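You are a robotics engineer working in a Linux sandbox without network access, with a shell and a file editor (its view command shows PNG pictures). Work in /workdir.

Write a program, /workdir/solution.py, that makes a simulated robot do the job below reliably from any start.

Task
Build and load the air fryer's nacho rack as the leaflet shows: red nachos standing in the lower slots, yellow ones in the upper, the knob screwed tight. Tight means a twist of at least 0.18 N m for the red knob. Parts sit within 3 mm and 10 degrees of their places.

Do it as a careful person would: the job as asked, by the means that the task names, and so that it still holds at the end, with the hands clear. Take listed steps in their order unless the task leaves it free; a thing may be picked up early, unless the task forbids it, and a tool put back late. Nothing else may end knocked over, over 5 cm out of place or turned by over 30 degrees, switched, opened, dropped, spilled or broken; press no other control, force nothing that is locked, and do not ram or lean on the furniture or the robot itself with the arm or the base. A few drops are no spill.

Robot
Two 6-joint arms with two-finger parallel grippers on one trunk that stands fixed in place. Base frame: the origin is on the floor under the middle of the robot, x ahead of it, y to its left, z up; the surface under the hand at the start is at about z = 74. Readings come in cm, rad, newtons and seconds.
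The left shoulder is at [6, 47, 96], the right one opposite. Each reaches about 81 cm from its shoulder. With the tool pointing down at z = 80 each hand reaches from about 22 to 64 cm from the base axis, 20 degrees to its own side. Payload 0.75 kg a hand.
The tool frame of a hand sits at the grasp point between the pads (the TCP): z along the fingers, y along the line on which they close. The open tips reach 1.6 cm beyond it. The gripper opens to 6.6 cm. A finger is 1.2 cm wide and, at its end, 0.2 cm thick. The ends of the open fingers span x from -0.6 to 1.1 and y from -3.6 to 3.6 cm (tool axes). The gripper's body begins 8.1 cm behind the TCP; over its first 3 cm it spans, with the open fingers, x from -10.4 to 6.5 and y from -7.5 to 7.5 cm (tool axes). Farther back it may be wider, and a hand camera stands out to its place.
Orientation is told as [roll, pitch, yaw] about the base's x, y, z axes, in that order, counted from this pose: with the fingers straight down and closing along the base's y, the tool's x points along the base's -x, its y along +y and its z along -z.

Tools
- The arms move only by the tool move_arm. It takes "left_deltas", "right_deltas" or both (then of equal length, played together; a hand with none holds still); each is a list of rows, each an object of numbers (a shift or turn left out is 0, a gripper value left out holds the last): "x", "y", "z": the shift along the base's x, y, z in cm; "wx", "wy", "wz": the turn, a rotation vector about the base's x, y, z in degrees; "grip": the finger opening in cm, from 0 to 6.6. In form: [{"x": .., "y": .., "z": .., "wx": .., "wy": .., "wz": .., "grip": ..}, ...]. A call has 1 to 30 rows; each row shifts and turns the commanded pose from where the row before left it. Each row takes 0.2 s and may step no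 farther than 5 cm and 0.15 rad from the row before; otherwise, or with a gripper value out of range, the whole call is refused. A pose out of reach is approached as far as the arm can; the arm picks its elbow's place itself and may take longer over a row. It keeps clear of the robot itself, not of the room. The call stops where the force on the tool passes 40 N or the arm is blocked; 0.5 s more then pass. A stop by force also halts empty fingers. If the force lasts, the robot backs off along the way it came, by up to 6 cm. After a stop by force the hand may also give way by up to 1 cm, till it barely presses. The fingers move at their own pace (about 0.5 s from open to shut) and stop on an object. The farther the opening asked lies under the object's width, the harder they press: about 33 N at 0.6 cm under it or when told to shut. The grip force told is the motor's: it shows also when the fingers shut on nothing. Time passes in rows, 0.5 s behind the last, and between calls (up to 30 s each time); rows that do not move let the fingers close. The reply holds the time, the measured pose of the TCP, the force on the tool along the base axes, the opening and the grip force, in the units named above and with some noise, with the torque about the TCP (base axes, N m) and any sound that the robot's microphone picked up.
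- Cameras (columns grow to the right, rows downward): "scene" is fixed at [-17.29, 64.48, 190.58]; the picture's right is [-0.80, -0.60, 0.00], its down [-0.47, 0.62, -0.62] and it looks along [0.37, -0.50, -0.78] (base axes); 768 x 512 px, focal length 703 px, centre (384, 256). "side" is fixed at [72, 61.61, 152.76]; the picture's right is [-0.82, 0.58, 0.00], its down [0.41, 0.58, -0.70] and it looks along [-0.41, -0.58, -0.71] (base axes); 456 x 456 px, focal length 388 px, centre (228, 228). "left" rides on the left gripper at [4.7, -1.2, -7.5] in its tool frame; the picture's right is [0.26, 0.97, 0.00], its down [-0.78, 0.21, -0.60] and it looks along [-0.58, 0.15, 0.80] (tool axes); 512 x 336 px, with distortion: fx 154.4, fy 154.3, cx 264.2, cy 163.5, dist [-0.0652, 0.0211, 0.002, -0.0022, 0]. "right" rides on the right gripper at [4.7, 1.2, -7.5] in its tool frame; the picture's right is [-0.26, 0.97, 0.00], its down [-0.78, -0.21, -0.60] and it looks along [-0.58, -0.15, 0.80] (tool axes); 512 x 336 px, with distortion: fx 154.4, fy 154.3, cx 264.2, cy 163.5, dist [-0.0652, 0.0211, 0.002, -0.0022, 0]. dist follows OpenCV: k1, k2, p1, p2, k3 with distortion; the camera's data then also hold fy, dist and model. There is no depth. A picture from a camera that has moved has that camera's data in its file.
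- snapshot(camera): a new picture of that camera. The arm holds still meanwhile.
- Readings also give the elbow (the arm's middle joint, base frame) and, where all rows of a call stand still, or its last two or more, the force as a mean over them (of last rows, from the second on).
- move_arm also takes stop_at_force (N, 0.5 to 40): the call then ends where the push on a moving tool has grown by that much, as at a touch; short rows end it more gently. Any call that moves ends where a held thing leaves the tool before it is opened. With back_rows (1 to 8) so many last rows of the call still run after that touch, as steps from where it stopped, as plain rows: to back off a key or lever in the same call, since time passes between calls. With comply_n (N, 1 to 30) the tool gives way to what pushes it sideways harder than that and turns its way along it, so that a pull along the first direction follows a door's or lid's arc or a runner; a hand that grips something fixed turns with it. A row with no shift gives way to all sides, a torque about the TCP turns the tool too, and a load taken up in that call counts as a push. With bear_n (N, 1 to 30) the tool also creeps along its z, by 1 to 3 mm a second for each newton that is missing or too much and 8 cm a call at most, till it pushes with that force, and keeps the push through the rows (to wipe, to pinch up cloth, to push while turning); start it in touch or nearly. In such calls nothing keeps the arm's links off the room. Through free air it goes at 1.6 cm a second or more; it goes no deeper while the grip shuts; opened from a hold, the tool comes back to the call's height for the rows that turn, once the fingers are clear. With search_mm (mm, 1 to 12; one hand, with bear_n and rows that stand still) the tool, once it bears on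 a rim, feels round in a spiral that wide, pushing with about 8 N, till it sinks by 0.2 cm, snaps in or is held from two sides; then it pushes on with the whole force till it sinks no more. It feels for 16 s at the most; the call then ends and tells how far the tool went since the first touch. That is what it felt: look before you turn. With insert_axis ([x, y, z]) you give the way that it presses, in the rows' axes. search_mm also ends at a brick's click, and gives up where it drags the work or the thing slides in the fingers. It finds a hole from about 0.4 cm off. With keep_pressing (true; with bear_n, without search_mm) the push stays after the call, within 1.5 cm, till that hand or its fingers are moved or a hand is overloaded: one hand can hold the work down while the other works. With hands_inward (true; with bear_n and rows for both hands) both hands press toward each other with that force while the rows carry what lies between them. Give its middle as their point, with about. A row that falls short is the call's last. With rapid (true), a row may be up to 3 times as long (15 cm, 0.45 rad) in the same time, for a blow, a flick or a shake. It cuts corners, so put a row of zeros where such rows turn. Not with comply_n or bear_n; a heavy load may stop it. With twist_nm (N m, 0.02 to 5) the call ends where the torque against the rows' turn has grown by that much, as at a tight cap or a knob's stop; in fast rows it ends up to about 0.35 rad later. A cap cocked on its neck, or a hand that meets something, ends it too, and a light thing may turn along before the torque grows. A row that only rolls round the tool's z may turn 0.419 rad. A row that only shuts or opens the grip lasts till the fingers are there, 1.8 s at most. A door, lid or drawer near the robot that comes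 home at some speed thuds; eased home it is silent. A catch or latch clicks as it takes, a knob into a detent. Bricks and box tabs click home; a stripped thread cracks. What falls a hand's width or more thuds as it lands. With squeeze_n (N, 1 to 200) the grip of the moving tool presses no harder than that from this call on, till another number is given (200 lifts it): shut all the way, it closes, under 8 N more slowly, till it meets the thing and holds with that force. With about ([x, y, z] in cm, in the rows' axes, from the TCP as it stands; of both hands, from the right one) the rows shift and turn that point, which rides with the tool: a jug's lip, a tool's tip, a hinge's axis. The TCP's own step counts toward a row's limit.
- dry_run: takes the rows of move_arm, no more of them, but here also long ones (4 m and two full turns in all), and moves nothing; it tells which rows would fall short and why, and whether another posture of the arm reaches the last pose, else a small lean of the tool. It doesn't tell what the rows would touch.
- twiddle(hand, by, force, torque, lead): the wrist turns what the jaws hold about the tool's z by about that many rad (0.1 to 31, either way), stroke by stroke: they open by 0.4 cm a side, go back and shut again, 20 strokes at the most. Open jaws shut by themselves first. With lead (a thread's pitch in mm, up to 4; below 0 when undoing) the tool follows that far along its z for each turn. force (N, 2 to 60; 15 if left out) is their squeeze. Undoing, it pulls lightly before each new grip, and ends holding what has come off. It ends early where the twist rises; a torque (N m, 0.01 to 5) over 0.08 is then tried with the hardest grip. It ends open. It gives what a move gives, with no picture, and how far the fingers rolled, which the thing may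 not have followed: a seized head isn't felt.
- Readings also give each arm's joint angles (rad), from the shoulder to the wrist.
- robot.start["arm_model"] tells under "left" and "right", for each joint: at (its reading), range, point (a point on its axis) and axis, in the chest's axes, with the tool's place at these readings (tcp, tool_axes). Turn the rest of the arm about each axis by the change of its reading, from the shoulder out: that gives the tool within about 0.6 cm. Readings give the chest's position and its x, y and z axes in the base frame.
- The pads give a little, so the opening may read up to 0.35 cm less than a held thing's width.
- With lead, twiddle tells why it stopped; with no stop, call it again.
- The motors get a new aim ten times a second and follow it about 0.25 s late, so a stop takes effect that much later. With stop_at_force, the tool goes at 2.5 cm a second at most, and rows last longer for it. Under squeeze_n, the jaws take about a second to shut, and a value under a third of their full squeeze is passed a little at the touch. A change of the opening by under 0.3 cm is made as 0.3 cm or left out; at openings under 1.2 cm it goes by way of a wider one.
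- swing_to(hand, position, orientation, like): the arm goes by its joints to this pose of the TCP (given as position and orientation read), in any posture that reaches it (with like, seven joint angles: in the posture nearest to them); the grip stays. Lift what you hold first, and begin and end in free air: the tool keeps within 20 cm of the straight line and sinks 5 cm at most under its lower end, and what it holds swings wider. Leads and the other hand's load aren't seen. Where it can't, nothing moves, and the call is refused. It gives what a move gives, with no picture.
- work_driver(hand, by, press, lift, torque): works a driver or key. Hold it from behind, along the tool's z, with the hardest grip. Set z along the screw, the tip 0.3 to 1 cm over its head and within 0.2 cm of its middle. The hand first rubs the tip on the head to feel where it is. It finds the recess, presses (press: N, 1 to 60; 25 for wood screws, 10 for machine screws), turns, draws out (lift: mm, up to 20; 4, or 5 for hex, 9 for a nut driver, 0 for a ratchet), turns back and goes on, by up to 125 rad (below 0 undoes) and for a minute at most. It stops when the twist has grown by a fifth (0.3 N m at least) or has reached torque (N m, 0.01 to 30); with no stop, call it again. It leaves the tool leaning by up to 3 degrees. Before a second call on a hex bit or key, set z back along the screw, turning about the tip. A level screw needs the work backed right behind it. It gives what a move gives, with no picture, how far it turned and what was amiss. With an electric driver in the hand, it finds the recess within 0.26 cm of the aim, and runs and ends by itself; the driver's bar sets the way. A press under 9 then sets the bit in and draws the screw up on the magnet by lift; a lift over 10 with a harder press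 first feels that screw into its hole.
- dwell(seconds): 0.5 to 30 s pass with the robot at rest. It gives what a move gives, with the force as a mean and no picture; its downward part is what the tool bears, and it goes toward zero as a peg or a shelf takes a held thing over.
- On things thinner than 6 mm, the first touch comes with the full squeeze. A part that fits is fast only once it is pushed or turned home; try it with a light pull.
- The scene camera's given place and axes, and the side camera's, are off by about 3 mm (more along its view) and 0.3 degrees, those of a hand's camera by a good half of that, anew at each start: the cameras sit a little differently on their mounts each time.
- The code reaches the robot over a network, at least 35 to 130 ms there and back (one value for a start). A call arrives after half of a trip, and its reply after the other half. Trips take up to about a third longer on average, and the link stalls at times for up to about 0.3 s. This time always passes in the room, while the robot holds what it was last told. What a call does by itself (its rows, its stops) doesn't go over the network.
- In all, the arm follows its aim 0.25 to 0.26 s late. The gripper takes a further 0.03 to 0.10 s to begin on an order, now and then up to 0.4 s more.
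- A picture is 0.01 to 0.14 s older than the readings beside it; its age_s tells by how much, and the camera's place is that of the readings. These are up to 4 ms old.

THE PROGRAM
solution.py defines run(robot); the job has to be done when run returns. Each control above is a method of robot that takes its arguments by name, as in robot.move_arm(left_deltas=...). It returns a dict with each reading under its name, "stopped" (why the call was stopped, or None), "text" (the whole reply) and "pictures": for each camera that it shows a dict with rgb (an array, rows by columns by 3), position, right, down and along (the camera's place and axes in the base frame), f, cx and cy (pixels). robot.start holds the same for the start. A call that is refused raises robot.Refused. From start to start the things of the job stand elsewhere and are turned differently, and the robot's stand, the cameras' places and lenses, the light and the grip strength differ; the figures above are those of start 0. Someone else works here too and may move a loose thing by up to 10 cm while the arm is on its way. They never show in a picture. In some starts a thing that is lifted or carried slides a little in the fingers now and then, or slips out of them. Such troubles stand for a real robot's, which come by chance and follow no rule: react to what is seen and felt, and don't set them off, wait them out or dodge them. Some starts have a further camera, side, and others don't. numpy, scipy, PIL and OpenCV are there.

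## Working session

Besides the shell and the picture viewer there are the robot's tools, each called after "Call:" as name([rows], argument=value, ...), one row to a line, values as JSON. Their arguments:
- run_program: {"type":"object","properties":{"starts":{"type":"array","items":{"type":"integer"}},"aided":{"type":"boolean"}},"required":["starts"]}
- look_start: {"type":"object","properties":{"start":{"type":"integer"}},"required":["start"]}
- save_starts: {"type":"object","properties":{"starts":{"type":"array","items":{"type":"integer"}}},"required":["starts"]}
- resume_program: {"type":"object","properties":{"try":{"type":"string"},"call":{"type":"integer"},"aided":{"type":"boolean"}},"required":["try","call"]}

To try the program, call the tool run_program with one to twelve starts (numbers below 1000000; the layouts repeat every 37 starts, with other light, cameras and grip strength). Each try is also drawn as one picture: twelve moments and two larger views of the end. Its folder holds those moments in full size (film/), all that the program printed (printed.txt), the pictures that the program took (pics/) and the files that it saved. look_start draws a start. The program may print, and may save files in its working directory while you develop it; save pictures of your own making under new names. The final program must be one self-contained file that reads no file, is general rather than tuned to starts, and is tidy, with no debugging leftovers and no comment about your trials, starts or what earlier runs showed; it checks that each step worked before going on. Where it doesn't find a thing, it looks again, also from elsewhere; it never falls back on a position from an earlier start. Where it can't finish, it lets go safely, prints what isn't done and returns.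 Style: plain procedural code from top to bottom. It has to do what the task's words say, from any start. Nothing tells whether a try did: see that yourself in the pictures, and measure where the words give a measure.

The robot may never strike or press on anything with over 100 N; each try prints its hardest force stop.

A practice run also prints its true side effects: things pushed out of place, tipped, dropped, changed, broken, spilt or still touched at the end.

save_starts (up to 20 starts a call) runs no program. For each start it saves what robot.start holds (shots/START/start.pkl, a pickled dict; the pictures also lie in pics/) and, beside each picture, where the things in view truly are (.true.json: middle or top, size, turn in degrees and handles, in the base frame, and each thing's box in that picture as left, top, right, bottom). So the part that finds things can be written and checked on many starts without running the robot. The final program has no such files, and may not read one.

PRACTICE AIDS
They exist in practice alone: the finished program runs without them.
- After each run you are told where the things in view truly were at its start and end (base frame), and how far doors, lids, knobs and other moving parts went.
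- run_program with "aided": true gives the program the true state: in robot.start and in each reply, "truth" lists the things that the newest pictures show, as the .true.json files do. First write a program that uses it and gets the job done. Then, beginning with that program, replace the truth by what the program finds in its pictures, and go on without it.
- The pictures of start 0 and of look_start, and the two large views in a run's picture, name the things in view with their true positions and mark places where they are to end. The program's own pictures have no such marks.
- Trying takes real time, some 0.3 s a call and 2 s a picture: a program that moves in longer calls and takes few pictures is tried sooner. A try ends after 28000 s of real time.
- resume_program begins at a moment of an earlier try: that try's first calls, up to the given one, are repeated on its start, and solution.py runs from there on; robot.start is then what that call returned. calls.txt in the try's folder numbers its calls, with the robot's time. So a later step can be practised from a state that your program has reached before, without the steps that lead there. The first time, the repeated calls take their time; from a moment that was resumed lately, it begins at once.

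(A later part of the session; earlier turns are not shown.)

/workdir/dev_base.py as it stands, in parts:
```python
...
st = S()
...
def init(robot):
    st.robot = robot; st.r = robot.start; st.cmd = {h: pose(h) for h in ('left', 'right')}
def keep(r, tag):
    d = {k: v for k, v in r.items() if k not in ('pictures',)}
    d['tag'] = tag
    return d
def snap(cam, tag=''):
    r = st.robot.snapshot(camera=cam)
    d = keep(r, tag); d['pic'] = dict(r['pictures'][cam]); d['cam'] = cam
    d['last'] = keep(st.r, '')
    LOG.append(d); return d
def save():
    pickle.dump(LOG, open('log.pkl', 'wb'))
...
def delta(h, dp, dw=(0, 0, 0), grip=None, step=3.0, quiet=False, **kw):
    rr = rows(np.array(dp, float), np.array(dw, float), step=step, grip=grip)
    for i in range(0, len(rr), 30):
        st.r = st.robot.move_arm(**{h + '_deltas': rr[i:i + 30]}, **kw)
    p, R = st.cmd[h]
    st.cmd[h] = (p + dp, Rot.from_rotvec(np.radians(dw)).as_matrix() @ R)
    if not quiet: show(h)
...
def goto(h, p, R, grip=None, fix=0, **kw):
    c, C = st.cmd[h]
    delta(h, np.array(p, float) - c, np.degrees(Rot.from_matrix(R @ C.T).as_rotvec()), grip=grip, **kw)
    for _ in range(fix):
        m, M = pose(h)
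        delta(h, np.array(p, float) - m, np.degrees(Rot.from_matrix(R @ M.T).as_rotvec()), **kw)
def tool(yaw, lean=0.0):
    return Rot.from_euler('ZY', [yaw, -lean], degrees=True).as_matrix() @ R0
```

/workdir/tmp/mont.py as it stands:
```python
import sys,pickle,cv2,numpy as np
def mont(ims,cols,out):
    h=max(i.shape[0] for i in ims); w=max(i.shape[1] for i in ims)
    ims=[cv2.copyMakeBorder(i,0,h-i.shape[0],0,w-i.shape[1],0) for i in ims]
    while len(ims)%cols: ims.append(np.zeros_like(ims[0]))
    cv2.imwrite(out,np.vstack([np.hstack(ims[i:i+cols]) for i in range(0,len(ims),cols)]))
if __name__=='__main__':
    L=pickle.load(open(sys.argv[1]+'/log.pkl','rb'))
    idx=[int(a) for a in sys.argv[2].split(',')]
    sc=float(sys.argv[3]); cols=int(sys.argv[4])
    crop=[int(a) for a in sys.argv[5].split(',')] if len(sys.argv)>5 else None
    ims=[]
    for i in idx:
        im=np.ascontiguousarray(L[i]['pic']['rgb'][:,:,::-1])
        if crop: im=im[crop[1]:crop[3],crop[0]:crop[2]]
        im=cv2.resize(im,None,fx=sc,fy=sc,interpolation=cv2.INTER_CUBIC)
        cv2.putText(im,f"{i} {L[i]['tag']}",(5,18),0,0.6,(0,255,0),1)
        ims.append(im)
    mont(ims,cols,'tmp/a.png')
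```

```bash
cd /workdir
python3 - <<'E'
import pickle,json,glob,numpy as np
seen={}
for r in ['004_start0','005_start0','006_start24']:
    for d in pickle.load(open(f'runs/{r}/log.pkl','rb')):
        for t in d.get('truth',[]): seen.setdefault(t['name'],t)
for f in glob.glob('shots/*/pics/*.true.json'):
    for t in json.load(open(f))['things']: seen.setdefault(t['name'],t)
for t in seen.values(): print(t)
for i in range(37):
    T={}
    for f in glob.glob(f'shots/{i}/pics/*.true.json'):
        for t in json.load(open(f))['things']:
            T[(t['name'],tuple(t['centre']))]=t
    o=[]
    for sg in (1,-1):
        N=[t for t in T.values() if 'nacho' in t['name'] and t['centre'][1]*sg>0]
        a=np.radians(N[0]['yaw']+90); n=np.array([np.cos(a),np.sin(a)])
        d=sorted(float((np.array(t['centre'][:2])-[6,47*sg])@n) for t in N)
        o.append(f"{d[0]:.1f}-{d[-1]:.1f}")
    print(i,o,end='; ')
E
```

```text
{'name': 'black drip pan', 'centre': [47.0, -3.0, 79.1], 'size': [18.0, 18.0, 10.1], 'yaw': -90.0, 'tilt': 0, 'foot_top_z': [74.0, 84.1]}
{'name': 'round slotted rack', 'centre': [45.4, 17.8, 75.0], 'size': [17.0, 16.9, 2.1], 'yaw': -90.0, 'tilt': 0, 'foot_top_z': [74.0, 76.1]}
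{'name': 'black riser', 'centre': [29.5, -22.1, 75.8], 'size': [2.7, 2.7, 3.6], 'yaw': -97.0, 'tilt': 0, 'foot_top_z': [74.0, 77.6]}
{'name': 'red chilli nacho', 'centre': [28.4, 35.7, 77.5], 'size': [5.2, 0.3, 4.5], 'yaw': -88.0, 'tilt': 0, 'foot_top_z': [75.2, 79.7]}
{'name': 'yellow corn nacho', 'centre': [31.5, 35.8, 77.5], 'size': [5.2, 0.3, 4.5], 'yaw': -88.0, 'tilt': 0, 'foot_top_z': [75.2, 79.7]}
0 ['22.0-43.7', '34.1-52.7']; 1 ['34.3-56.0', '31.0-49.5']; 2 ['34.9-56.6', '27.6-46.2']; 3 ['38.1-59.8', '36.1-54.6']; 4 ['23.7-45.5', '37.0-55.6']; 5 ['29.2-50.8', '31.1-49.7']; 6 ['46.0-67.7', '35.4-54.0']; 7 ['28.6-50.3', '29.5-48.1']; 8 ['26.7-48.3', '34.6-53.2']; 9 ['36.1-57.8', '31.9-50.5']; 10 ['38.1-59.8', '30.8-49.3']; 11 ['30.6-52.3', '30.3-48.9']; 12 ['30.4-52.1', '35.9-54.5']; 13 ['35.1-56.8', '36.3-54.9']; 14 ['38.3-60.0', '42.1-60.7']; 15 ['27.1-48.9', '31.8-50.5']; 16 ['46.7-68.4', '45.4-64.0']; 17 ['33.2-55.0', '32.0-50.7']; 18 ['35.6-57.3', '32.9-51.6']; 19 ['27.1-48.8', '40.8-59.4']; 20 ['42.1-63.7', '43.5-62.1']; 21 ['32.0-53.8', '35.8-54.4']; 22 ['21.6-43.3', '27.9-46.5']; 23 ['30.1-51.8', '30.3-49.0']; 24 ['32.9-54.6', '41.7-60.3']; 25 ['27.1-48.8', '36.0-54.6']; 26 ['34.2-55.9', '41.5-60.1']; 27 ['38.8-60.5', '45.1-63.7']; 28 ['34.5-56.2', '29.4-48.0']; 29 ['31.4-53.2', '30.8-49.4']; 30 ['30.6-52.3', '28.0-46.6']; 31 ['39.5-61.2', '41.9-60.5']; 32 ['29.7-51.4', '28.2-46.8']; 33 ['27.5-49.3', '30.4-49.1']; 34 ['33.8-55.4', '27.4-46.1']; 35 ['28.2-49.9', '30.8-49.4']; 36 ['33.0-54.8', '35.6-54.2']; 
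```

```bash
cd /workdir; cat dev_base.py - > solution.py <<'E'
def find(d, name):
    return [t['centre'] + [t['yaw']] for t in d['truth'] if name in t['name']]
MOV = []
def rec(h, tag):
    MOV.append(dict(h=h, tag=tag, cmd=st.cmd[h], r=keep(st.r, '')))
def run(robot):
    init(robot)
    pickle.dump(robot.start['arm_model'], open('model.pkl', 'wb'))
    rng = np.random.default_rng(0)
    for h, sg in (('left', 1), ('right', -1)):
        for p, yaw, lean in (((35, 30 * sg, 92), 0, 0), ((45, 12 * sg, 92), -45 * sg, 0), ((50, 3 * sg, 92), -45 * sg, 30), ((58, 38 * sg, 90), -90 * sg, 0)):
            goto(h, p, tool(yaw, lean), quiet=True); rec(h, 'go')
            for k in range(22):
                s = rng.choice([0.15, 0.5, 1.5])
                if k % 7 == 6:
                    goto(h, p, tool(yaw, lean), quiet=True)
                elif k % 7 == 3:
                    delta(h, (0, 0, 0), quiet=True)
                else:
                    delta(h, rng.normal(0, s, 3), rng.normal(0, 2 * s, 3), quiet=True)
                rec(h, 'r')
        goto(h, (35, 30 * sg, 100), tool(0, 0), quiet=True); rec(h, 'go')
    pickle.dump(MOV, open('mov.pkl', 'wb'))
    h = 'left'
    goto(h, (30, 41.5, 86), tool(0, 0), grip=0.0, fix=2); d = snap(h, 'stand'); print(d['truth'])
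    goto(h, (30, 41.5, 76.3), tool(0, 0), fix=2); snap(h, 'stand')
    delta(h, (0, -3, 0), step=1, stop_at_force=35); snap(h, 'stand')
    delta(h, (0, -3, 0), step=1, stop_at_force=35); snap(h, 'stand')
    delta(h, (0, 3, 15))
    h = 'right'
    goto(h, (35, -13, 84), tool(180 - 45, 0), fix=1); d = snap(h, 'knob'); print([t for t in d['truth'] if 'nacho' not in t['name']], len(d['truth']))
    save()
E
```

```text
(no output)
```

Call:
run_program(starts=[0], aided=true)

```text
start 0: the program ran to its end; ended at 200 s after 202 calls; force stops 0; side effects: none; picture: runs/007_start0/film.png
truly, at the start (base frame, cm): black drip pan middle [47.0, -3.0, 79.1], turned -90.0 degrees; round slotted rack middle [45.4, 17.8, 75.0], turned -90.0 degrees; round slotted rack middle [46.2, -24.8, 75.0], turned 82.0 degrees; black riser middle [29.5, -22.1, 75.8], turned -97.0 degrees; red chilli nacho middle [28.4, 35.7, 77.5], turned -88.0 degrees; red chilli nacho middle [34.6, 35.9, 77.5], turned -88.0 degrees; red chilli nacho middle [37.7, 36.0, 77.5], turned -88.0 degrees; red chilli nacho middle [47.0, 36.4, 77.5], turned -88.0 degrees; red chilli nacho middle [40.3, -40.7, 77.5], turned -92.0 degrees; red chilli nacho middle [49.6, -40.9, 77.5], turned -92.0 degrees; red chilli nacho middle [52.7, -41.0, 77.5], turned -92.0 degrees; red chilli nacho middle [58.9, -41.2, 77.5], turned -92.0 degrees; yellow corn nacho middle [31.5, 35.8, 77.5], turned -88.0 degrees; yellow corn nacho middle [40.8, 36.2, 77.5], turned -88.0 degrees; yellow corn nacho middle [43.9, 36.3, 77.5], turned -88.0 degrees; yellow corn nacho middle [50.1, 36.5, 77.5], turned -88.0 degrees
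truly, at the end (base frame, cm): black drip pan middle [47.0, -2.9, 79.1], turned -90.0 degrees; round slotted rack middle [45.4, 17.8, 75.0], turned -90.0 degrees; round slotted rack middle [46.2, -24.8, 75.0], turned 82.0 degrees; black riser middle [29.5, -22.1, 75.8], turned -97.0 degrees; red chilli nacho middle [29.2, 32.4, 77.5], turned -80.0 degrees; red chilli nacho middle [35.3, 33.5, 77.5], turned -80.0 degrees; red chilli nacho middle [38.4, 34.1, 77.5], turned -79.0 degrees; red chilli nacho middle [47.5, 35.8, 77.5], turned -79.0 degrees; red chilli nacho middle [40.3, -40.7, 77.5], turned -92.0 degrees; red chilli nacho middle [49.6, -40.9, 77.5], turned -92.0 degrees; red chilli nacho middle [52.7, -41.0, 77.5], turned -92.0 degrees; red chilli nacho middle [58.9, -41.2, 77.5], turned -92.0 degrees; yellow corn nacho middle [32.3, 33.0, 77.5], turned -80.0 degrees; yellow corn nacho middle [41.4, 34.6, 77.5], turned -79.0 degrees; yellow corn nacho middle [44.5, 35.2, 77.5], turned -79.0 degrees; yellow corn nacho middle [50.6, 36.3, 77.5], turned -79.0 degrees
, 4.5], 'yaw': -92.0, 'tilt': 0, 'foot_top_z': [75.2, 79.7]}, {'name': 'red chilli nacho', 'centre': [58.9, -41.2, 77.5], 'size': [5.2, 0.3, 4.5], 'yaw': -92.0, 'tilt': 0, 'foot_top_z': [75.2, 79.7]}, {'name': 'yellow corn nacho', 'centre': [31.5, 35.8, 77.5], 'size': [5.2, 0.3, 4.5], 'yaw': -88.0, 'tilt': 0, 'foot_top_z': [75.2, 79.7]}, {'name': 'yellow corn nacho', 'centre': [40.8, 36.2, 77.5], 'size': [5.2, 0.3, 4.5], 'yaw': -88.0, 'tilt': 0, 'foot_top_z': [75.2, 79.7]}, {'name': 'yellow corn nacho', 'centre': [43.9, 36.3, 77.5], 'size': [5.2, 0.3, 4.5], 'yaw': -88.0, 'tilt': 0, 'foot_top_z': [75.2, 79.7]}, {'name': 'yellow corn nacho', 'centre': [50.1, 36.5, 77.5], 'size': [5.2, 0.3, 4.5], 'yaw':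 -88.0, 'tilt': 0, 'foot_top_z': [75.2, 79.7]}]
left t 186.5 pos [30.1  41.44 77.27] cmd-pos [-0.1   0.06 -0.97] rot [0.8 0.8 0.2] F [2.0, -1.4, 5.9] T [0.07, 0.22, -0.05] open 0.0 25.9 None
left t 187.3 pos [29.67 41.62 76.18] cmd-pos [ 0.23 -0.06 -0.85] rot [ 1.2  0.3 -0.1] F [-2.9, 2.0, 6.1] T [0.04, 0.33, 0.05] open 0.0 25.7 None
left t 188.1 pos [29.77 41.64 76.2 ] cmd-pos [ 0.46 -0.2  -0.75] rot [ 0.9 -0.  -0.1] F [-7.0, 3.7, 1.5] T [-0.12, -0.32, 0.07] open 0.0 25.6 None
left t 190.1 pos [29.89 38.94 76.42] cmd-pos [ 0.34 -0.5  -0.97] rot [ 0.7  0.2 -0.4] F [-7.1, 9.8, 9.8] T [-0.02, -0.16, 0.08] open 0.0 25.4 None
left t 192.0 pos [30.12 35.99 76.44] cmd-pos [ 0.11 -0.55 -0.99] rot [ 0.6  0.3 -0.2] F [-7.8, 12.2, 11.5] T [-0.09, -0.22, 0.01] open 0.0 26.3 None
left t 193.9 pos [29.92 38.6  90.51] cmd-pos [ 0.31 -0.16 -0.06] rot [ 0.2 -1.2  0.1] F [0.8, -0.5, -8.5] T [-0.04, -0.27, -0.03] open 0.0 26.1 None
right t 198.6 pos [ 34.59 -13.58  84.37] cmd-pos [ 0.41  0.58 -0.37] rot [ 0.9 -1.8  0.4] F [-8.7, -9.3, 1.0] T [-0.16, 0.23, -0.08] open 6.6 0.1 None
right t 199.4 pos [ 35.   -12.91  83.93] cmd-pos [ 0.41  0.49 -0.3 ] rot [ 0.7 -1.9  0. ] F [-7.0, -9.5, 1.7] T [-0.18, 0.22, -0.06] open 6.6 0.1 None
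[{'name': 'black drip pan', 'centre': [47.0, -2.9, 79.1], 'size': [18.0, 18.0, 10.1], 'yaw': -90.0, 'tilt': 0, 'foot_top_z': [74.0, 84.1]}, {'name': 'round slotted rack', 'centre': [45.4, 17.8, 75.0], 'size': [17.0, 16.9, 2.1], 'yaw': -90.0, 'tilt': 0, 'foot_top_z': [74.0, 76.1]}, {'name': 'round slotted rack', 'centre': [46.2, -24.8, 75.0], 'size': [17.0, 16.9, 2.1], 'yaw': 82.0, 'tilt': 0, 'foot_top_z': [74.0, 76.1]}, {'name': 'black riser', 'centre': [29.5, -22.1, 75.8], 'size': [2.7, 2.7, 3.6], 'yaw': -97.0, 'tilt': 0, 'foot_top_z': [74.0, 77.6]}] 16
```

```bash
cd /workdir; cat > tmp/kin.py <<'E'
import numpy as np
from scipy.spatial.transform import Rotation as Rot
R0 = np.diag([-1.0, 1.0, -1.0])
def rotm(rpy): return Rot.from_euler('xyz', rpy).as_matrix() @ R0
def Rz(a): c,s=np.cos(a),np.sin(a); return np.array([[c,-s,0],[s,c,0],[0,0,1.]])
def Ry(a): c,s=np.cos(a),np.sin(a); return np.array([[c,0,s],[0,1.,0],[-s,0,c]])
L1=30.585; A1=np.arctan2(5.955,30); L2=30.0; L3=19.98
SG={'left':1,'right':-1}
def fk(h,q):
    # q: azimuth, shoulder, elbow, forearm roll, wrist pitch, tool roll (all right-handed)
    s=np.array([5.98,47*SG[h],95.99])
    A=Rz(q[0]); e=s+A@Ry(q[1]+A1)@[0,0,L1]
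    B=A@Ry(q[1]+q[2]); w=e+B@[0,0,L2]
    R=B@Rz(q[3])@Ry(q[4])@Rz(q[5])
    return w+R[:,2]*L3,R
def ik(h,p,R):
    s=np.array([5.98,47*SG[h],95.99]); w=p-R[:,2]*L3-s
    a=np.arctan2(w[1],w[0]); r=np.hypot(w[0],w[1]); d=np.linalg.norm(w)
    b=np.arccos(np.clip((d*d-L1*L1-L2*L2)/(2*L1*L2),-1,1))
    u=np.arctan2(r,w[2])-np.arctan2(L2*np.sin(b),L1+L2*np.cos(b))
    M=(Rz(a)@Ry(u+b)).T@R
    return np.array([a,u-A1,b+A1,np.arctan2(M[1,2],M[0,2]),np.arccos(M[2,2]),np.arctan2(M[2,1],-M[2,0])])
E
cat > tmp/an1.py <<'E'
import sys; sys.path.insert(0,'tmp')
from kin import *
import pickle
np.set_printoptions(precision=4,suppress=True,linewidth=200)
M=pickle.load(open('runs/007_start0/mov.pkl','rb'))
D={'left':[], 'right':[]}
for m in M:
    h=m['h']; r=m['r']; q=ik(h,np.array(r[h+'_position']),rotm(r[h+'_orientation'])); qc=ik(h,*m['cmd'])
    D[h].append((q,qc,np.array(r[h+'_joint angles'])[[0,1,3,4,5,6]]))
from PIL import Image,ImageDraw
im=Image.new('RGB',(1500,1200),'white'); dr=ImageDraw.Draw(im)
for c,h in enumerate(D):
    q,qc,qr=[np.array(x) for x in zip(*D[h])]
    sg=np.sign((q*qr).sum(0)); print(h,sg,(q-qr*sg).mean(0),(q-qr*sg).std(0))
    e=qc-q; dq=np.diff(q,axis=0,prepend=q[:1])
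    for j in range(6):
        y0=100+200*j; dr.line([(c*750,y0),(c*750+740,y0)],fill='gray')
        for v in (-.02,-.01,.01,.02): dr.line([(c*750,y0-v*2500),(c*750+740,y0-v*2500)],fill=(230,230,230))
        for k in range(len(q)):
            col='red' if dq[k,j]>0.002 else 'blue' if dq[k,j]<-0.002 else 'gray'
            x=c*750+8*k; y=y0-e[k,j]*2500
            dr.ellipse([x-2,y-2,x+2,y+2],fill=col)
im.save('tmp/a.png')
E
python3 tmp/an1.py
```

```text
left [-1.  1.  1. -1.  1. -1.] [ 0.0002  0.0002 -0.0008 -0.      0.     -0.0006] [0.0006 0.0009 0.0015 0.0011 0.0013 0.0011]
right [1. 1. 1. 1. 1. 1.] [-0.0002  0.0004 -0.0009  0.0002 -0.0001  0.0006] [0.0007 0.0009 0.0016 0.001  0.0016 0.0011]
```

View /workdir/tmp/a.png

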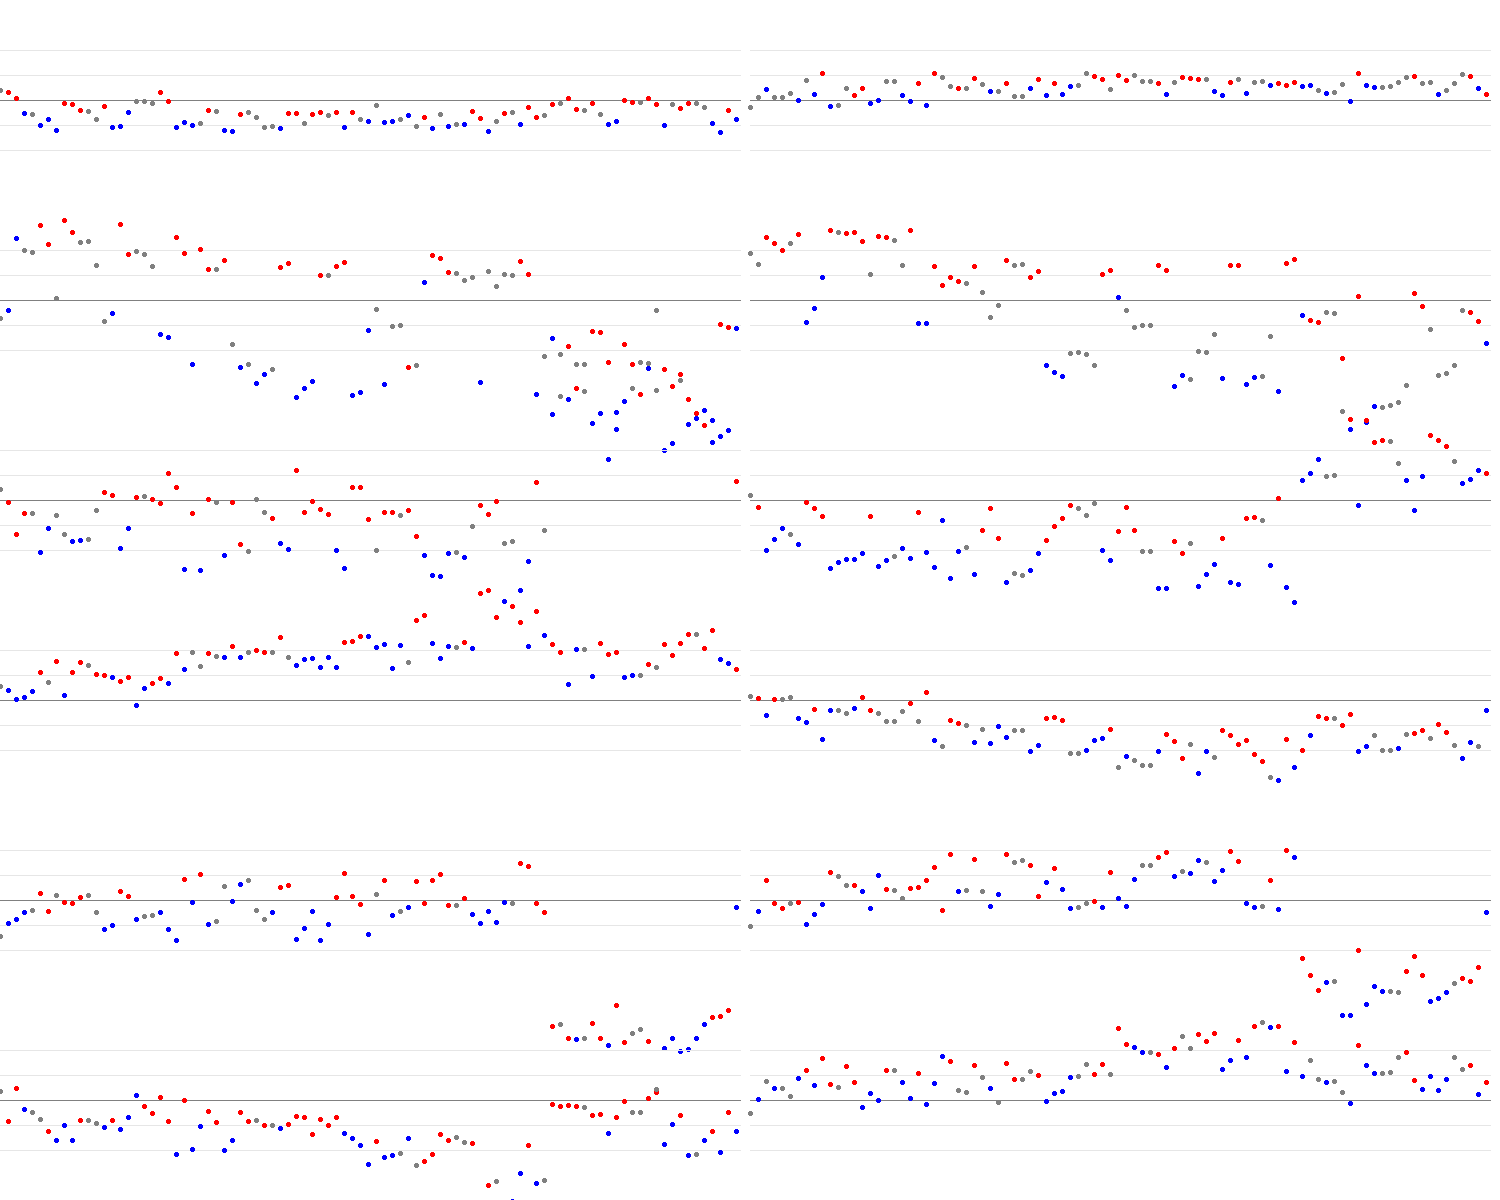

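```bash
cd /workdir; cat >> tmp/an1.py <<'E'
np.set_printoptions(precision=1,suppress=True,linewidth=200,formatter={'float':lambda x:f'{x:6.1f}'})
h='right'
q,qc,qr=[np.array(x) for x in zip(*D[h])]
Mh=[m for m in M if m['h']==h]
for k in list(range(0,12))+list(range(23,38))+list(range(66,len(q))):
    m=Mh[k]; r=m['r']
    print(k,'dqc',(qc[k]-qc[k-1])*1000,'e',(qc[k]-q[k])*1000,'ep',(m['cmd'][0]-r[h+'_position'])*10,'er',Rot.from_matrix(m['cmd'][1]@rotm(r[h+'_orientation']).T).as_rotvec()*1000)
E
python3 tmp/an1.py | sed 's/   */ /g'
```

```text
left [-1. 1. 1. -1. 1. -1.] [ 0.0002 0.0002 -0.0008 -0. 0. -0.0006] [0.0006 0.0009 0.0015 0.0011 0.0013 0.0011]
right [1. 1. 1. 1. 1. 1.] [-0.0002 0.0004 -0.0009 0.0002 -0.0001 0.0006] [0.0007 0.0009 0.0016 0.001 0.0016 0.0011]
0 dqc [ 0.0 89.5 176.7 -0.0 -266.2 -0.0] e [ -2.9 18.6 1.7 1.3 -10.5 -5.4] ep [ 1.1 -0.2 -6.7] er [ -4.0 9.0 2.0]
1 dqc [ 2.1 -4.5 23.8 25.1 -49.8 -26.8] e [ 1.0 14.3 -2.9 0.4 -4.5 0.3] ep [ 0.9 1.0 -4.0] er [ -3.2 6.0 0.3]
2 dqc [ 0.2 17.2 -42.7 -12.6 59.0 8.1] e [ 4.1 24.8 -20.2 -6.2 7.8 7.6] ep [ 3.5 2.4 -3.0] er [ -11.0 8.0 -0.6]
3 dqc [ -4.6 3.4 -8.6 13.2 5.0 -17.2] e [ 0.9 22.4 -16.0 0.3 -1.4 4.5] ep [ 4.0 2.7 -3.3] er [ -2.4 4.6 -3.8]
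4 dqc [ 0.0 0.0 0.0 0.0 0.0 0.0] e [ 0.9 19.9 -11.4 0.3 -3.5 4.5] ep [ 3.1 2.2 -3.7] er [ -2.4 4.6 -3.8]
5 dqc [ 0.5 2.5 -3.0 2.7 1.8 -5.2] e [ 2.5 22.6 -13.9 1.1 -1.4 1.3] ep [ 3.0 3.0 -4.0] er [ -2.8 6.8 0.7]
6 dqc [ -5.4 53.6 -21.4 -11.1 44.2 5.1] e [ -0.1 26.3 -17.7 -7.3 -1.1 8.5] ep [ 5.0 1.3 -4.5] er [ -10.0 3.1 -5.1]
7 dqc [ 7.3 -72.3 51.9 -17.3 -60.2 36.0] e [ 7.7 -8.9 -1.0 -8.8 -9.9 11.8] ep [ 1.8 2.2 3.2] er [ 3.0 -21.0 -0.0]
8 dqc [-100.8 -50.5 125.5 89.7 -46.6 -164.2] e [ 2.1 -3.3 -3.5 -3.6 -5.9 5.6] ep [ 2.3 1.0 1.8] er [ 1.8 -12.6 -2.0]
9 dqc [ 78.2 9.5 8.2 -155.1 -0.3 170.6] e [ 10.7 8.8 -6.6 -15.9 -1.7 16.5] ep [ 1.9 1.6 -0.9] er [ -12.2 -7.1 2.8]
10 dqc [ -18.4 33.9 -122.0 -13.4 98.6 187.0] e [ -2.8 27.7 -27.3 -4.2 11.1 6.1] ep [ 6.0 1.3 -1.7] er [ -9.1 7.7 -7.7]
11 dqc [ 0.0 0.0 0.0 0.0 0.0 0.0] e [ -2.0 26.9 -24.8 -4.3 9.4 5.0] ep [ 5.5 1.3 -2.1] er [ -9.1 7.7 -5.7]
23 dqc [ 234.0 629.6 -883.8 -41.3 252.8 -552.5] e [ 10.6 13.2 -27.1 -16.2 12.9 6.8] ep [ 1.1 4.1 1.1] er [ -11.3 -11.3 6.4]
24 dqc [ -1.0 -0.3 8.6 -2.6 -14.0 8.4] e [ 9.0 5.8 -8.4 -18.8 -4.2 17.5] ep [ 1.3 2.5 -0.6] er [ -9.4 -17.2 -5.6]
25 dqc [ -3.7 6.2 -75.0 39.5 89.5 57.2] e [ 5.2 9.0 -31.5 -8.2 18.3 15.3] ep [ 1.7 3.0 4.6] er [ -3.9 -8.2 -8.4]
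26 dqc [ 10.6 2.4 -9.3 14.0 -40.4 -11.1] e [ 4.7 7.5 -20.5 -9.4 3.6 4.0] ep [ 2.3 3.0 2.1] er [ -0.7 -13.0 1.8]
27 dqc [ 0.0 0.0 0.0 0.0 0.0 0.0] e [ 4.8 6.6 -18.9 -10.4 4.0 3.2] ep [ 2.1 2.6 2.1] er [ -2.1 -12.9 2.8]
28 dqc [ 14.2 13.7 -19.6 -13.7 39.8 23.3] e [ 8.4 13.4 -29.6 -17.0 16.3 13.6] ep [ 1.4 2.8 1.6] er [ -12.9 -10.9 -3.0]
29 dqc [ -1.1 -11.5 19.8 5.2 -14.2 -4.5] e [ 6.1 2.8 -12.1 -11.7 3.6 9.0] ep [ 0.8 2.0 2.0] er [ -4.9 -11.8 -1.6]
30 dqc [ -19.0 -10.4 75.6 -42.5 -60.8 -73.3] e [ 3.5 -7.0 -3.6 -17.5 -2.4 4.7] ep [ 2.3 -0.1 4.7] er [ -4.3 -21.2 1.5]
31 dqc [ 0.2 5.0 -6.4 2.8 -1.5 -5.9] e [ 3.4 -2.3 -15.5 -10.6 2.1 -1.0] ep [ 2.8 2.1 5.8] er [ 2.7 -18.7 6.1]
32 dqc [ 45.4 35.0 -52.3 -10.6 33.4 82.9] e [ 6.5 15.7 -32.8 -14.9 18.4 14.5] ep [ 2.2 2.8 1.4] er [ -11.5 -9.6 -5.9]
33 dqc [ -5.5 -0.8 2.1 0.9 -3.0 -1.4] e [ 1.2 13.9 -29.2 -12.1 14.9 8.1] ep [ 3.7 1.2 1.3] er [ -8.3 -8.7 -5.2]
34 dqc [ 0.0 0.0 0.0 0.0 0.0 0.0] e [ 1.4 14.0 -30.2 -12.1 15.7 8.2] ep [ 3.7 1.3 1.5] er [ -8.3 -8.7 -5.2]
35 dqc [ -0.1 -1.4 -27.0 -77.6 63.4 4.2] e [ 4.5 9.0 -28.0 -20.8 13.7 11.5] ep [ 3.8 1.2 3.8] er [ -11.0 -19.3 -5.6]
36 dqc [ 9.8 12.3 -2.1 -37.7 -9.8 14.0] e [ 8.2 11.4 -21.6 -18.2 1.3 9.8] ep [ 2.7 3.7 0.6] er [ -6.3 -20.1 0.5]
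37 dqc [ -49.7 -50.1 85.7 122.2 -82.5 -93.9] e [ 1.7 -26.4 -16.1 -7.2 7.1 -0.6] ep [ 3.3 2.2 18.5] er [ 18.3 -31.1 3.6]
66 dqc [ 52.8 -44.7 163.1 -162.6 -150.5 179.2] e [ 6.7 -36.8 0.4 -32.3 -3.7 29.4] ep [ 2.1 2.2 21.8] er [ 17.2 -39.4 -5.8]
67 dqc [ 20.1 116.9 -276.7 32.5 189.4 -45.7] e [ 5.9 14.6 -35.1 -15.7 19.9 11.5] ep [ 2.2 4.2 2.7] er [ -6.3 -7.1 -0.1]
68 dqc [ 7.8 101.8 -85.2 -87.2 -16.9 75.3] e [ 7.1 16.0 -41.0 -27.1 16.9 23.1] ep [ 4.1 4.8 4.3] er [ -4.0 -17.3 -7.2]
69 dqc [-621.6 -85.8 33.5 87.1 576.2 -1474.4] e [ 5.4 -6.4 7.8 -20.2 -23.4 9.4] ep [ 3.2 -0.6 1.0] er [ -16.0 -25.0 -0.4]
70 dqc [ -3.0 9.1 -18.8 4.0 16.3 5.8] e [ 5.8 -8.3 10.6 -14.1 -30.3 16.0] ep [ 3.7 0.9 1.1] er [ -9.4 -29.7 -7.9]
71 dqc [ -2.0 10.7 -22.2 12.6 10.5 -8.4] e [ 3.8 -9.0 16.2 -6.5 -36.3 8.1] ep [ 3.5 1.3 -0.1] er [ -1.9 -29.6 -3.9]
72 dqc [ -4.1 5.0 -6.6 10.8 -1.7 -6.0] e [ 2.5 -5.1 9.6 -7.3 -32.9 6.8] ep [ 4.4 0.6 -0.2] er [ -2.8 -29.1 -4.2]
73 dqc [ 0.0 0.0 0.0 0.0 0.0 0.0] e [ 2.9 -5.6 9.7 -7.3 -32.6 7.2] ep [ 4.3 0.8 -0.0] er [ -2.8 -29.1 -4.2]
74 dqc [ 1.9 -15.5 24.2 -0.1 -21.1 -4.0] e [ 6.0 -23.3 35.3 -10.4 -46.3 3.1] ep [ 1.5 1.4 1.9] er [ -4.9 -35.5 3.2]
75 dqc [ -43.2 -80.4 113.7 29.3 -84.4 -182.1] e [ -0.7 -51.8 32.2 -5.9 -46.4 -1.4] ep [ 3.9 -1.2 17.6] er [ 1.6 -66.2 -0.7]
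76 dqc [ 50.3 71.0 -90.4 -56.6 80.4 194.6] e [ 10.6 1.3 -2.2 -20.8 -20.2 21.8] ep [ 4.2 2.2 -0.1] er [ -16.9 -24.1 -7.4]
77 dqc [ -20.5 -140.5 172.8 -12.4 -50.2 -14.3] e [ 6.0 -49.1 31.6 -18.6 -42.0 13.7] ep [ 2.2 -0.3 15.2] er [ -9.3 -61.5 -3.3]
78 dqc [ -3.4 -9.6 12.7 4.7 -9.4 -5.6] e [ 4.9 -42.8 22.9 -14.3 -34.7 10.5] ep [ 2.7 0.0 14.6] er [ -5.9 -56.0 -2.3]
79 dqc [ -1.0 -0.2 3.1 -6.6 -8.8 0.0] e [ 5.2 -42.8 23.7 -20.1 -36.4 10.8] ep [ 3.0 -0.9 14.4] er [ -11.3 -57.8 -0.6]
80 dqc [ 0.0 0.0 0.0 0.0 0.0 0.0] e [ 5.4 -42.3 23.2 -20.1 -36.4 10.9] ep [ 3.1 -0.8 14.3] er [ -11.3 -57.8 -0.6]
81 dqc [ 1.5 2.2 -10.5 -7.0 -1.9 4.7] e [ 7.1 -41.1 14.6 -19.5 -37.1 17.0] ep [ 5.3 0.6 16.4] er [ -9.3 -65.9 -4.9]
82 dqc [ 2.5 6.7 -24.7 7.2 47.3 11.2] e [ 9.1 -34.2 7.6 -13.7 -28.8 19.0] ep [ 4.8 2.6 14.7] er [ -5.4 -56.9 -6.7]
83 dqc [ 20.9 141.4 -153.5 14.1 22.9 4.0] e [ 9.2 2.8 -4.2 -13.4 -22.7 8.0] ep [ 5.0 3.1 -0.3] er [ -9.0 -26.0 3.7]
84 dqc [ -1.4 -1.3 6.5 6.0 -5.3 -8.8] e [ 6.8 -2.8 9.6 -12.2 -30.3 4.0] ep [ 3.5 1.8 -1.4] er [ -8.1 -25.1 4.8]
85 dqc [ 0.5 -9.5 21.5 -3.4 -15.2 1.8] e [ 6.9 -11.8 25.9 -15.6 -40.8 9.5] ep [ 2.0 0.9 -1.5] er [ -10.8 -28.8 0.2]
86 dqc [ -9.9 -17.7 28.5 13.0 -28.8 -13.0] e [ 2.2 -30.1 23.7 -9.9 -39.3 3.9] ep [ 3.6 -0.3 8.8] er [ -2.5 -46.5 -0.3]
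87 dqc [ 0.0 0.0 0.0 0.0 0.0 0.0] e [ 3.8 -29.6 21.3 -12.9 -37.1 8.3] ep [ 3.7 0.0 9.2] er [ -5.5 -46.6 -2.4]
88 dqc [ 1.6 3.4 -6.0 -5.4 3.4 7.6] e [ 6.6 -26.3 15.3 -18.3 -33.4 17.1] ep [ 4.3 0.5 9.2] er [ -10.8 -46.4 -7.1]
89 dqc [ 3.1 22.8 -41.5 -13.3 35.1 -6.0] e [ 10.3 -4.2 6.4 -23.3 -31.5 12.1] ep [ 4.7 1.6 0.2] er [ -18.0 -32.5 2.6]
90 dqc [ 6.1 2.3 -9.1 3.1 10.7 18.5] e [ 9.4 -5.2 8.2 -17.2 -32.7 13.8] ep [ 4.4 2.3 0.2] er [ -12.0 -32.0 -1.4]
91 dqc [ -10.4 179.8 -390.8 -3.3 232.4 -29.6] e [ 4.6 -8.7 11.6 -18.8 -26.8 2.2] ep [ 3.6 -0.6 1.3] er [ -14.8 -26.6 2.0]
92 dqc [ 369.0 -907.4 1136.4 3.3 -250.4 1959.0] e [ 2.1 -17.2 10.7 -4.4 -4.8 7.0] ep [ -2.1 -1.4 2.7] er [ 2.0 -12.0 -4.0]
```

```bash
cd /workdir
cat > tmp/cam.py <<'E'
import numpy as np, cv2
from scipy.spatial.transform import Rotation as Rot
def campose(p): 
    R=np.array([p['right'],p['down'],p['along']],float).T
    u,_,vt=np.linalg.svd(R); return np.array(p['position'],float),u@vt
def proj(p,X,pose=None):
    c,R=pose if pose is not None else campose(p)
    Y=(np.asarray(X,float)-c)@R
    z=np.maximum(Y[...,2],1e-3); x=Y[...,0]/z; y=Y[...,1]/z
    if 'dist' in p:
        k1,k2,p1,p2,k3=p['dist']; r=x*x+y*y; g=1+k1*r+k2*r*r+k3*r**3
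        x,y=x*g+2*p1*x*y+p2*(r+2*x*x),y*g+p1*(r+2*y*y)+2*p2*x*y
    return np.stack([p['f']*x+p['cx'],p.get('fy',p['f'])*y+p['cy']],-1)
def rays(p,uv,pose=None):
    c,R=pose if pose is not None else campose(p)
    K=np.array([[p['f'],0,p['cx']],[0,p.get('fy',p['f']),p['cy']],[0,0,1]])
    n=cv2.undistortPointsIter(np.asarray(uv,float).reshape(-1,1,2),K,np.array(p.get('dist',np.zeros(5)),float),None,None,(3,30,1e-8)).reshape(-1,2)
    return c,np.c_[n,np.ones(len(n))]@R.T
def onplane(p,uv,z,pose=None):
    c,d=rays(p,uv,pose); return c+d*((z-c[2])/d[:,2])[:,None]
def top(p,ctr,z,half,res,pose=None):
    g=np.arange(-half,half,res)
    X=np.stack(np.broadcast_arrays(ctr[0]-g[:,None],ctr[1]-g[None,:],z),-1)
    uv=proj(p,X,pose).astype(np.float32)
    return cv2.remap(np.ascontiguousarray(p['rgb']),uv[...,0],uv[...,1],cv2.INTER_CUBIC)
E
cat > tmp/an2.py <<'E'
import sys; sys.path.insert(0,'tmp')
from cam import *
from mont import mont
import pickle
L=pickle.load(open('runs/004_start0/log.pkl','rb'))
mont([top(L[i]['pic'],(46.2,-24.8),74.2,11,0.05)[:,:,::-1] for i in (0,1,2,5,6,13)],3,'tmp/a.png')
E
python3 tmp/an2.py
```

```text
(no output)
```

View /workdir/tmp/a.png

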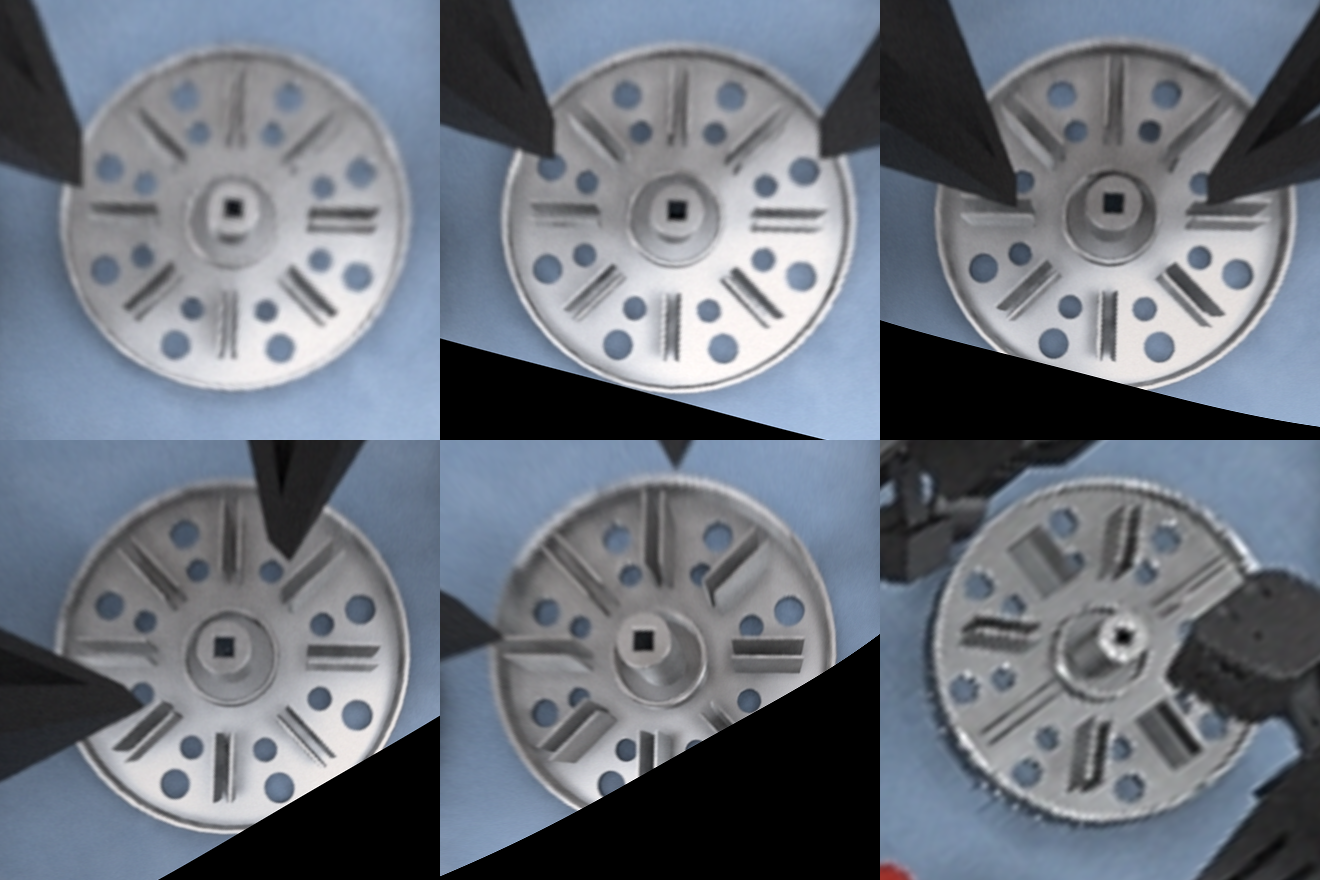

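```bash
cd /workdir; cat dev_base.py - > solution.py <<'E'
def run(robot):
    init(robot)
    rng = np.random.default_rng(1)
    racks = [t['centre'] for t in robot.start['truth'] if 'rack' in t['name']]
    goto('left', (30, 40, 105), tool(0, 0), quiet=True)
    goto('right', (30, -40, 105), tool(0, 0), quiet=True)
    for h, sg in (('left', 1), ('right', -1)):
        c = [r for r in racks if r[1] * sg > 0][0]
        az = np.degrees(np.arctan2(c[1] - 47 * sg, c[0] - 6))
        goto(h, (c[0], c[1], 95), tool(az, 0), quiet=True)
        for k in range(26):
            yaw = az + rng.uniform(-70, 70); lean = rng.choice([0, 0, 15, 30]); z = rng.choice([81.5, 83, 86, 90])
            R = tool(yaw, lean)
            p = np.array([c[0], c[1], z]) + np.r_[rng.normal(0, 1.0, 2), 0] - R[:, 2] * [1, 1, 0] * (z - 76) - np.r_[np.cos(np.radians(yaw)), np.sin(np.radians(yaw)), 0] * (z - 76) * 0.3
            goto(h, p, R, quiet=True)
            st.r = robot.dwell(seconds=0.6)
            snap(h, f'{yaw:.0f} {lean} {z}')
        goto(h, (30, 40 * sg, 105), tool(0, 0), quiet=True)
    snap('scene'); snap('side')
    save()
E
```

```text
(no output)
```

Call:
run_program(starts=[0,3], aided=true)

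```text
start 0: the program ran to its end; ended at 204 s after 164 calls; force stops 0; side effects: none; picture: runs/008_start0/film.png
truly, at the start (base frame, cm): black drip pan middle [47.0, -3.0, 79.1], turned -90.0 degrees; round slotted rack middle [45.4, 17.8, 75.0], turned -90.0 degrees; round slotted rack middle [46.2, -24.8, 75.0], turned 82.0 degrees; black riser middle [29.5, -22.1, 75.8], turned -97.0 degrees; red chilli nacho middle [28.4, 35.7, 77.5], turned -88.0 degrees; red chilli nacho middle [34.6, 35.9, 77.5], turned -88.0 degrees; red chilli nacho middle [37.7, 36.0, 77.5], turned -88.0 degrees; red chilli nacho middle [47.0, 36.4, 77.5], turned -88.0 degrees; red chilli nacho middle [40.3, -40.7, 77.5], turned -92.0 degrees; red chilli nacho middle [49.6, -40.9, 77.5], turned -92.0 degrees; red chilli nacho middle [52.7, -41.0, 77.5], turned -92.0 degrees; red chilli nacho middle [58.9, -41.2, 77.5], turned -92.0 degrees; yellow corn nacho middle [31.5, 35.8, 77.5], turned -88.0 degrees; yellow corn nacho middle [40.8, 36.2, 77.5], turned -88.0 degrees; yellow corn nacho middle [43.9, 36.3, 77.5], turned -88.0 degrees; yellow corn nacho middle [50.1, 36.5, 77.5], turned -88.0 degrees
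truly, at the end (base frame, cm): black drip pan middle [47.0, -3.0, 79.1], turned -90.0 degrees; round slotted rack middle [45.4, 17.8, 75.0], turned -90.0 degrees; round slotted rack middle [46.2, -24.8, 75.0], turned 82.0 degrees; black riser middle [29.5, -22.1, 75.8], turned -97.0 degrees; red chilli nacho middle [28.4, 35.7, 77.5], turned -88.0 degrees; red chilli nacho middle [34.6, 35.9, 77.5], turned -88.0 degrees; red chilli nacho middle [37.7, 36.0, 77.5], turned -88.0 degrees; red chilli nacho middle [47.0, 36.4, 77.5], turned -88.0 degrees; red chilli nacho middle [40.3, -40.7, 77.5], turned -92.0 degrees; red chilli nacho middle [49.6, -40.9, 77.5], turned -92.0 degrees; red chilli nacho middle [52.7, -41.0, 77.5], turned -92.0 degrees; red chilli nacho middle [58.9, -41.2, 77.5], turned -92.0 degrees; yellow corn nacho middle [31.5, 35.8, 77.5], turned -88.0 degrees; yellow corn nacho middle [40.8, 36.2, 77.5], turned -88.0 degrees; yellow corn nacho middle [43.9, 36.3, 77.5], turned -88.0 degrees; yellow corn nacho middle [50.1, 36.5, 77.5], turned -88.0 degrees

start 3: the program ran to its end; ended at 198 s after 164 calls; force stops 0; side effects: none; picture: runs/008_start3/film.png
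truly, at the start (base frame, cm): black drip pan middle [44.0, 0.7, 79.1], turned -90.0 degrees; round slotted rack middle [59.2, 21.0, 75.0], turned 100.0 degrees; round slotted rack middle [50.8, -19.1, 75.0], turned 85.0 degrees; black riser middle [30.7, -4.2, 75.8], turned -123.0 degrees; red chilli nacho middle [43.9, 36.4, 77.5], turned -91.0 degrees; red chilli nacho middle [50.1, 36.3, 77.5], turned -91.0 degrees; red chilli nacho middle [53.2, 36.2, 77.5], turned -91.0 degrees; red chilli nacho middle [62.5, 36.1, 77.5], turned -91.0 degrees; red chilli nacho middle [42.6, -34.0, 77.5], turned -92.0 degrees; red chilli nacho middle [51.9, -34.3, 77.5], turned -92.0 degrees; red chilli nacho middle [55.0, -34.4, 77.5], turned -92.0 degrees; red chilli nacho middle [61.1, -34.6, 77.5], turned -92.0 degrees; yellow corn nacho middle [47.0, 36.3, 77.5], turned -91.0 degrees; yellow corn nacho middle [56.3, 36.2, 77.5], turned -91.0 degrees; yellow corn nacho middle [59.4, 36.2, 77.5], turned -91.0 degrees; yellow corn nacho middle [65.6, 36.1, 77.5], turned -91.0 degrees
truly, at the end (base frame, cm): black drip pan middle [44.0, 0.7, 79.1], turned -90.0 degrees; round slotted rack middle [59.2, 21.0, 75.0], turned 100.0 degrees; round slotted rack middle [50.8, -19.1, 75.0], turned 85.0 degrees; black riser middle [30.7, -4.2, 75.8], turned -123.0 degrees; red chilli nacho middle [43.9, 36.4, 77.5], turned -91.0 degrees; red chilli nacho middle [50.1, 36.3, 77.5], turned -91.0 degrees; red chilli nacho middle [53.2, 36.2, 77.5], turned -91.0 degrees; red chilli nacho middle [62.5, 36.1, 77.5], turned -91.0 degrees; red chilli nacho middle [42.6, -34.0, 77.5], turned -92.0 degrees; red chilli nacho middle [51.9, -34.3, 77.5], turned -92.0 degrees; red chilli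 nacho middle [55.0, -34.4, 77.5], turned -92.0 degrees; red chilli nacho middle [61.1, -34.6, 77.5], turned -92.0 degrees; yellow corn nacho middle [47.0, 36.3, 77.5], turned -91.0 degrees; yellow corn nacho middle [56.3, 36.2, 77.5], turned -91.0 degrees; yellow corn nacho middle [59.4, 36.2, 77.5], turned -91.0 degrees; yellow corn nacho middle [65.6, 36.1, 77.5], turned -91.0 degrees
```

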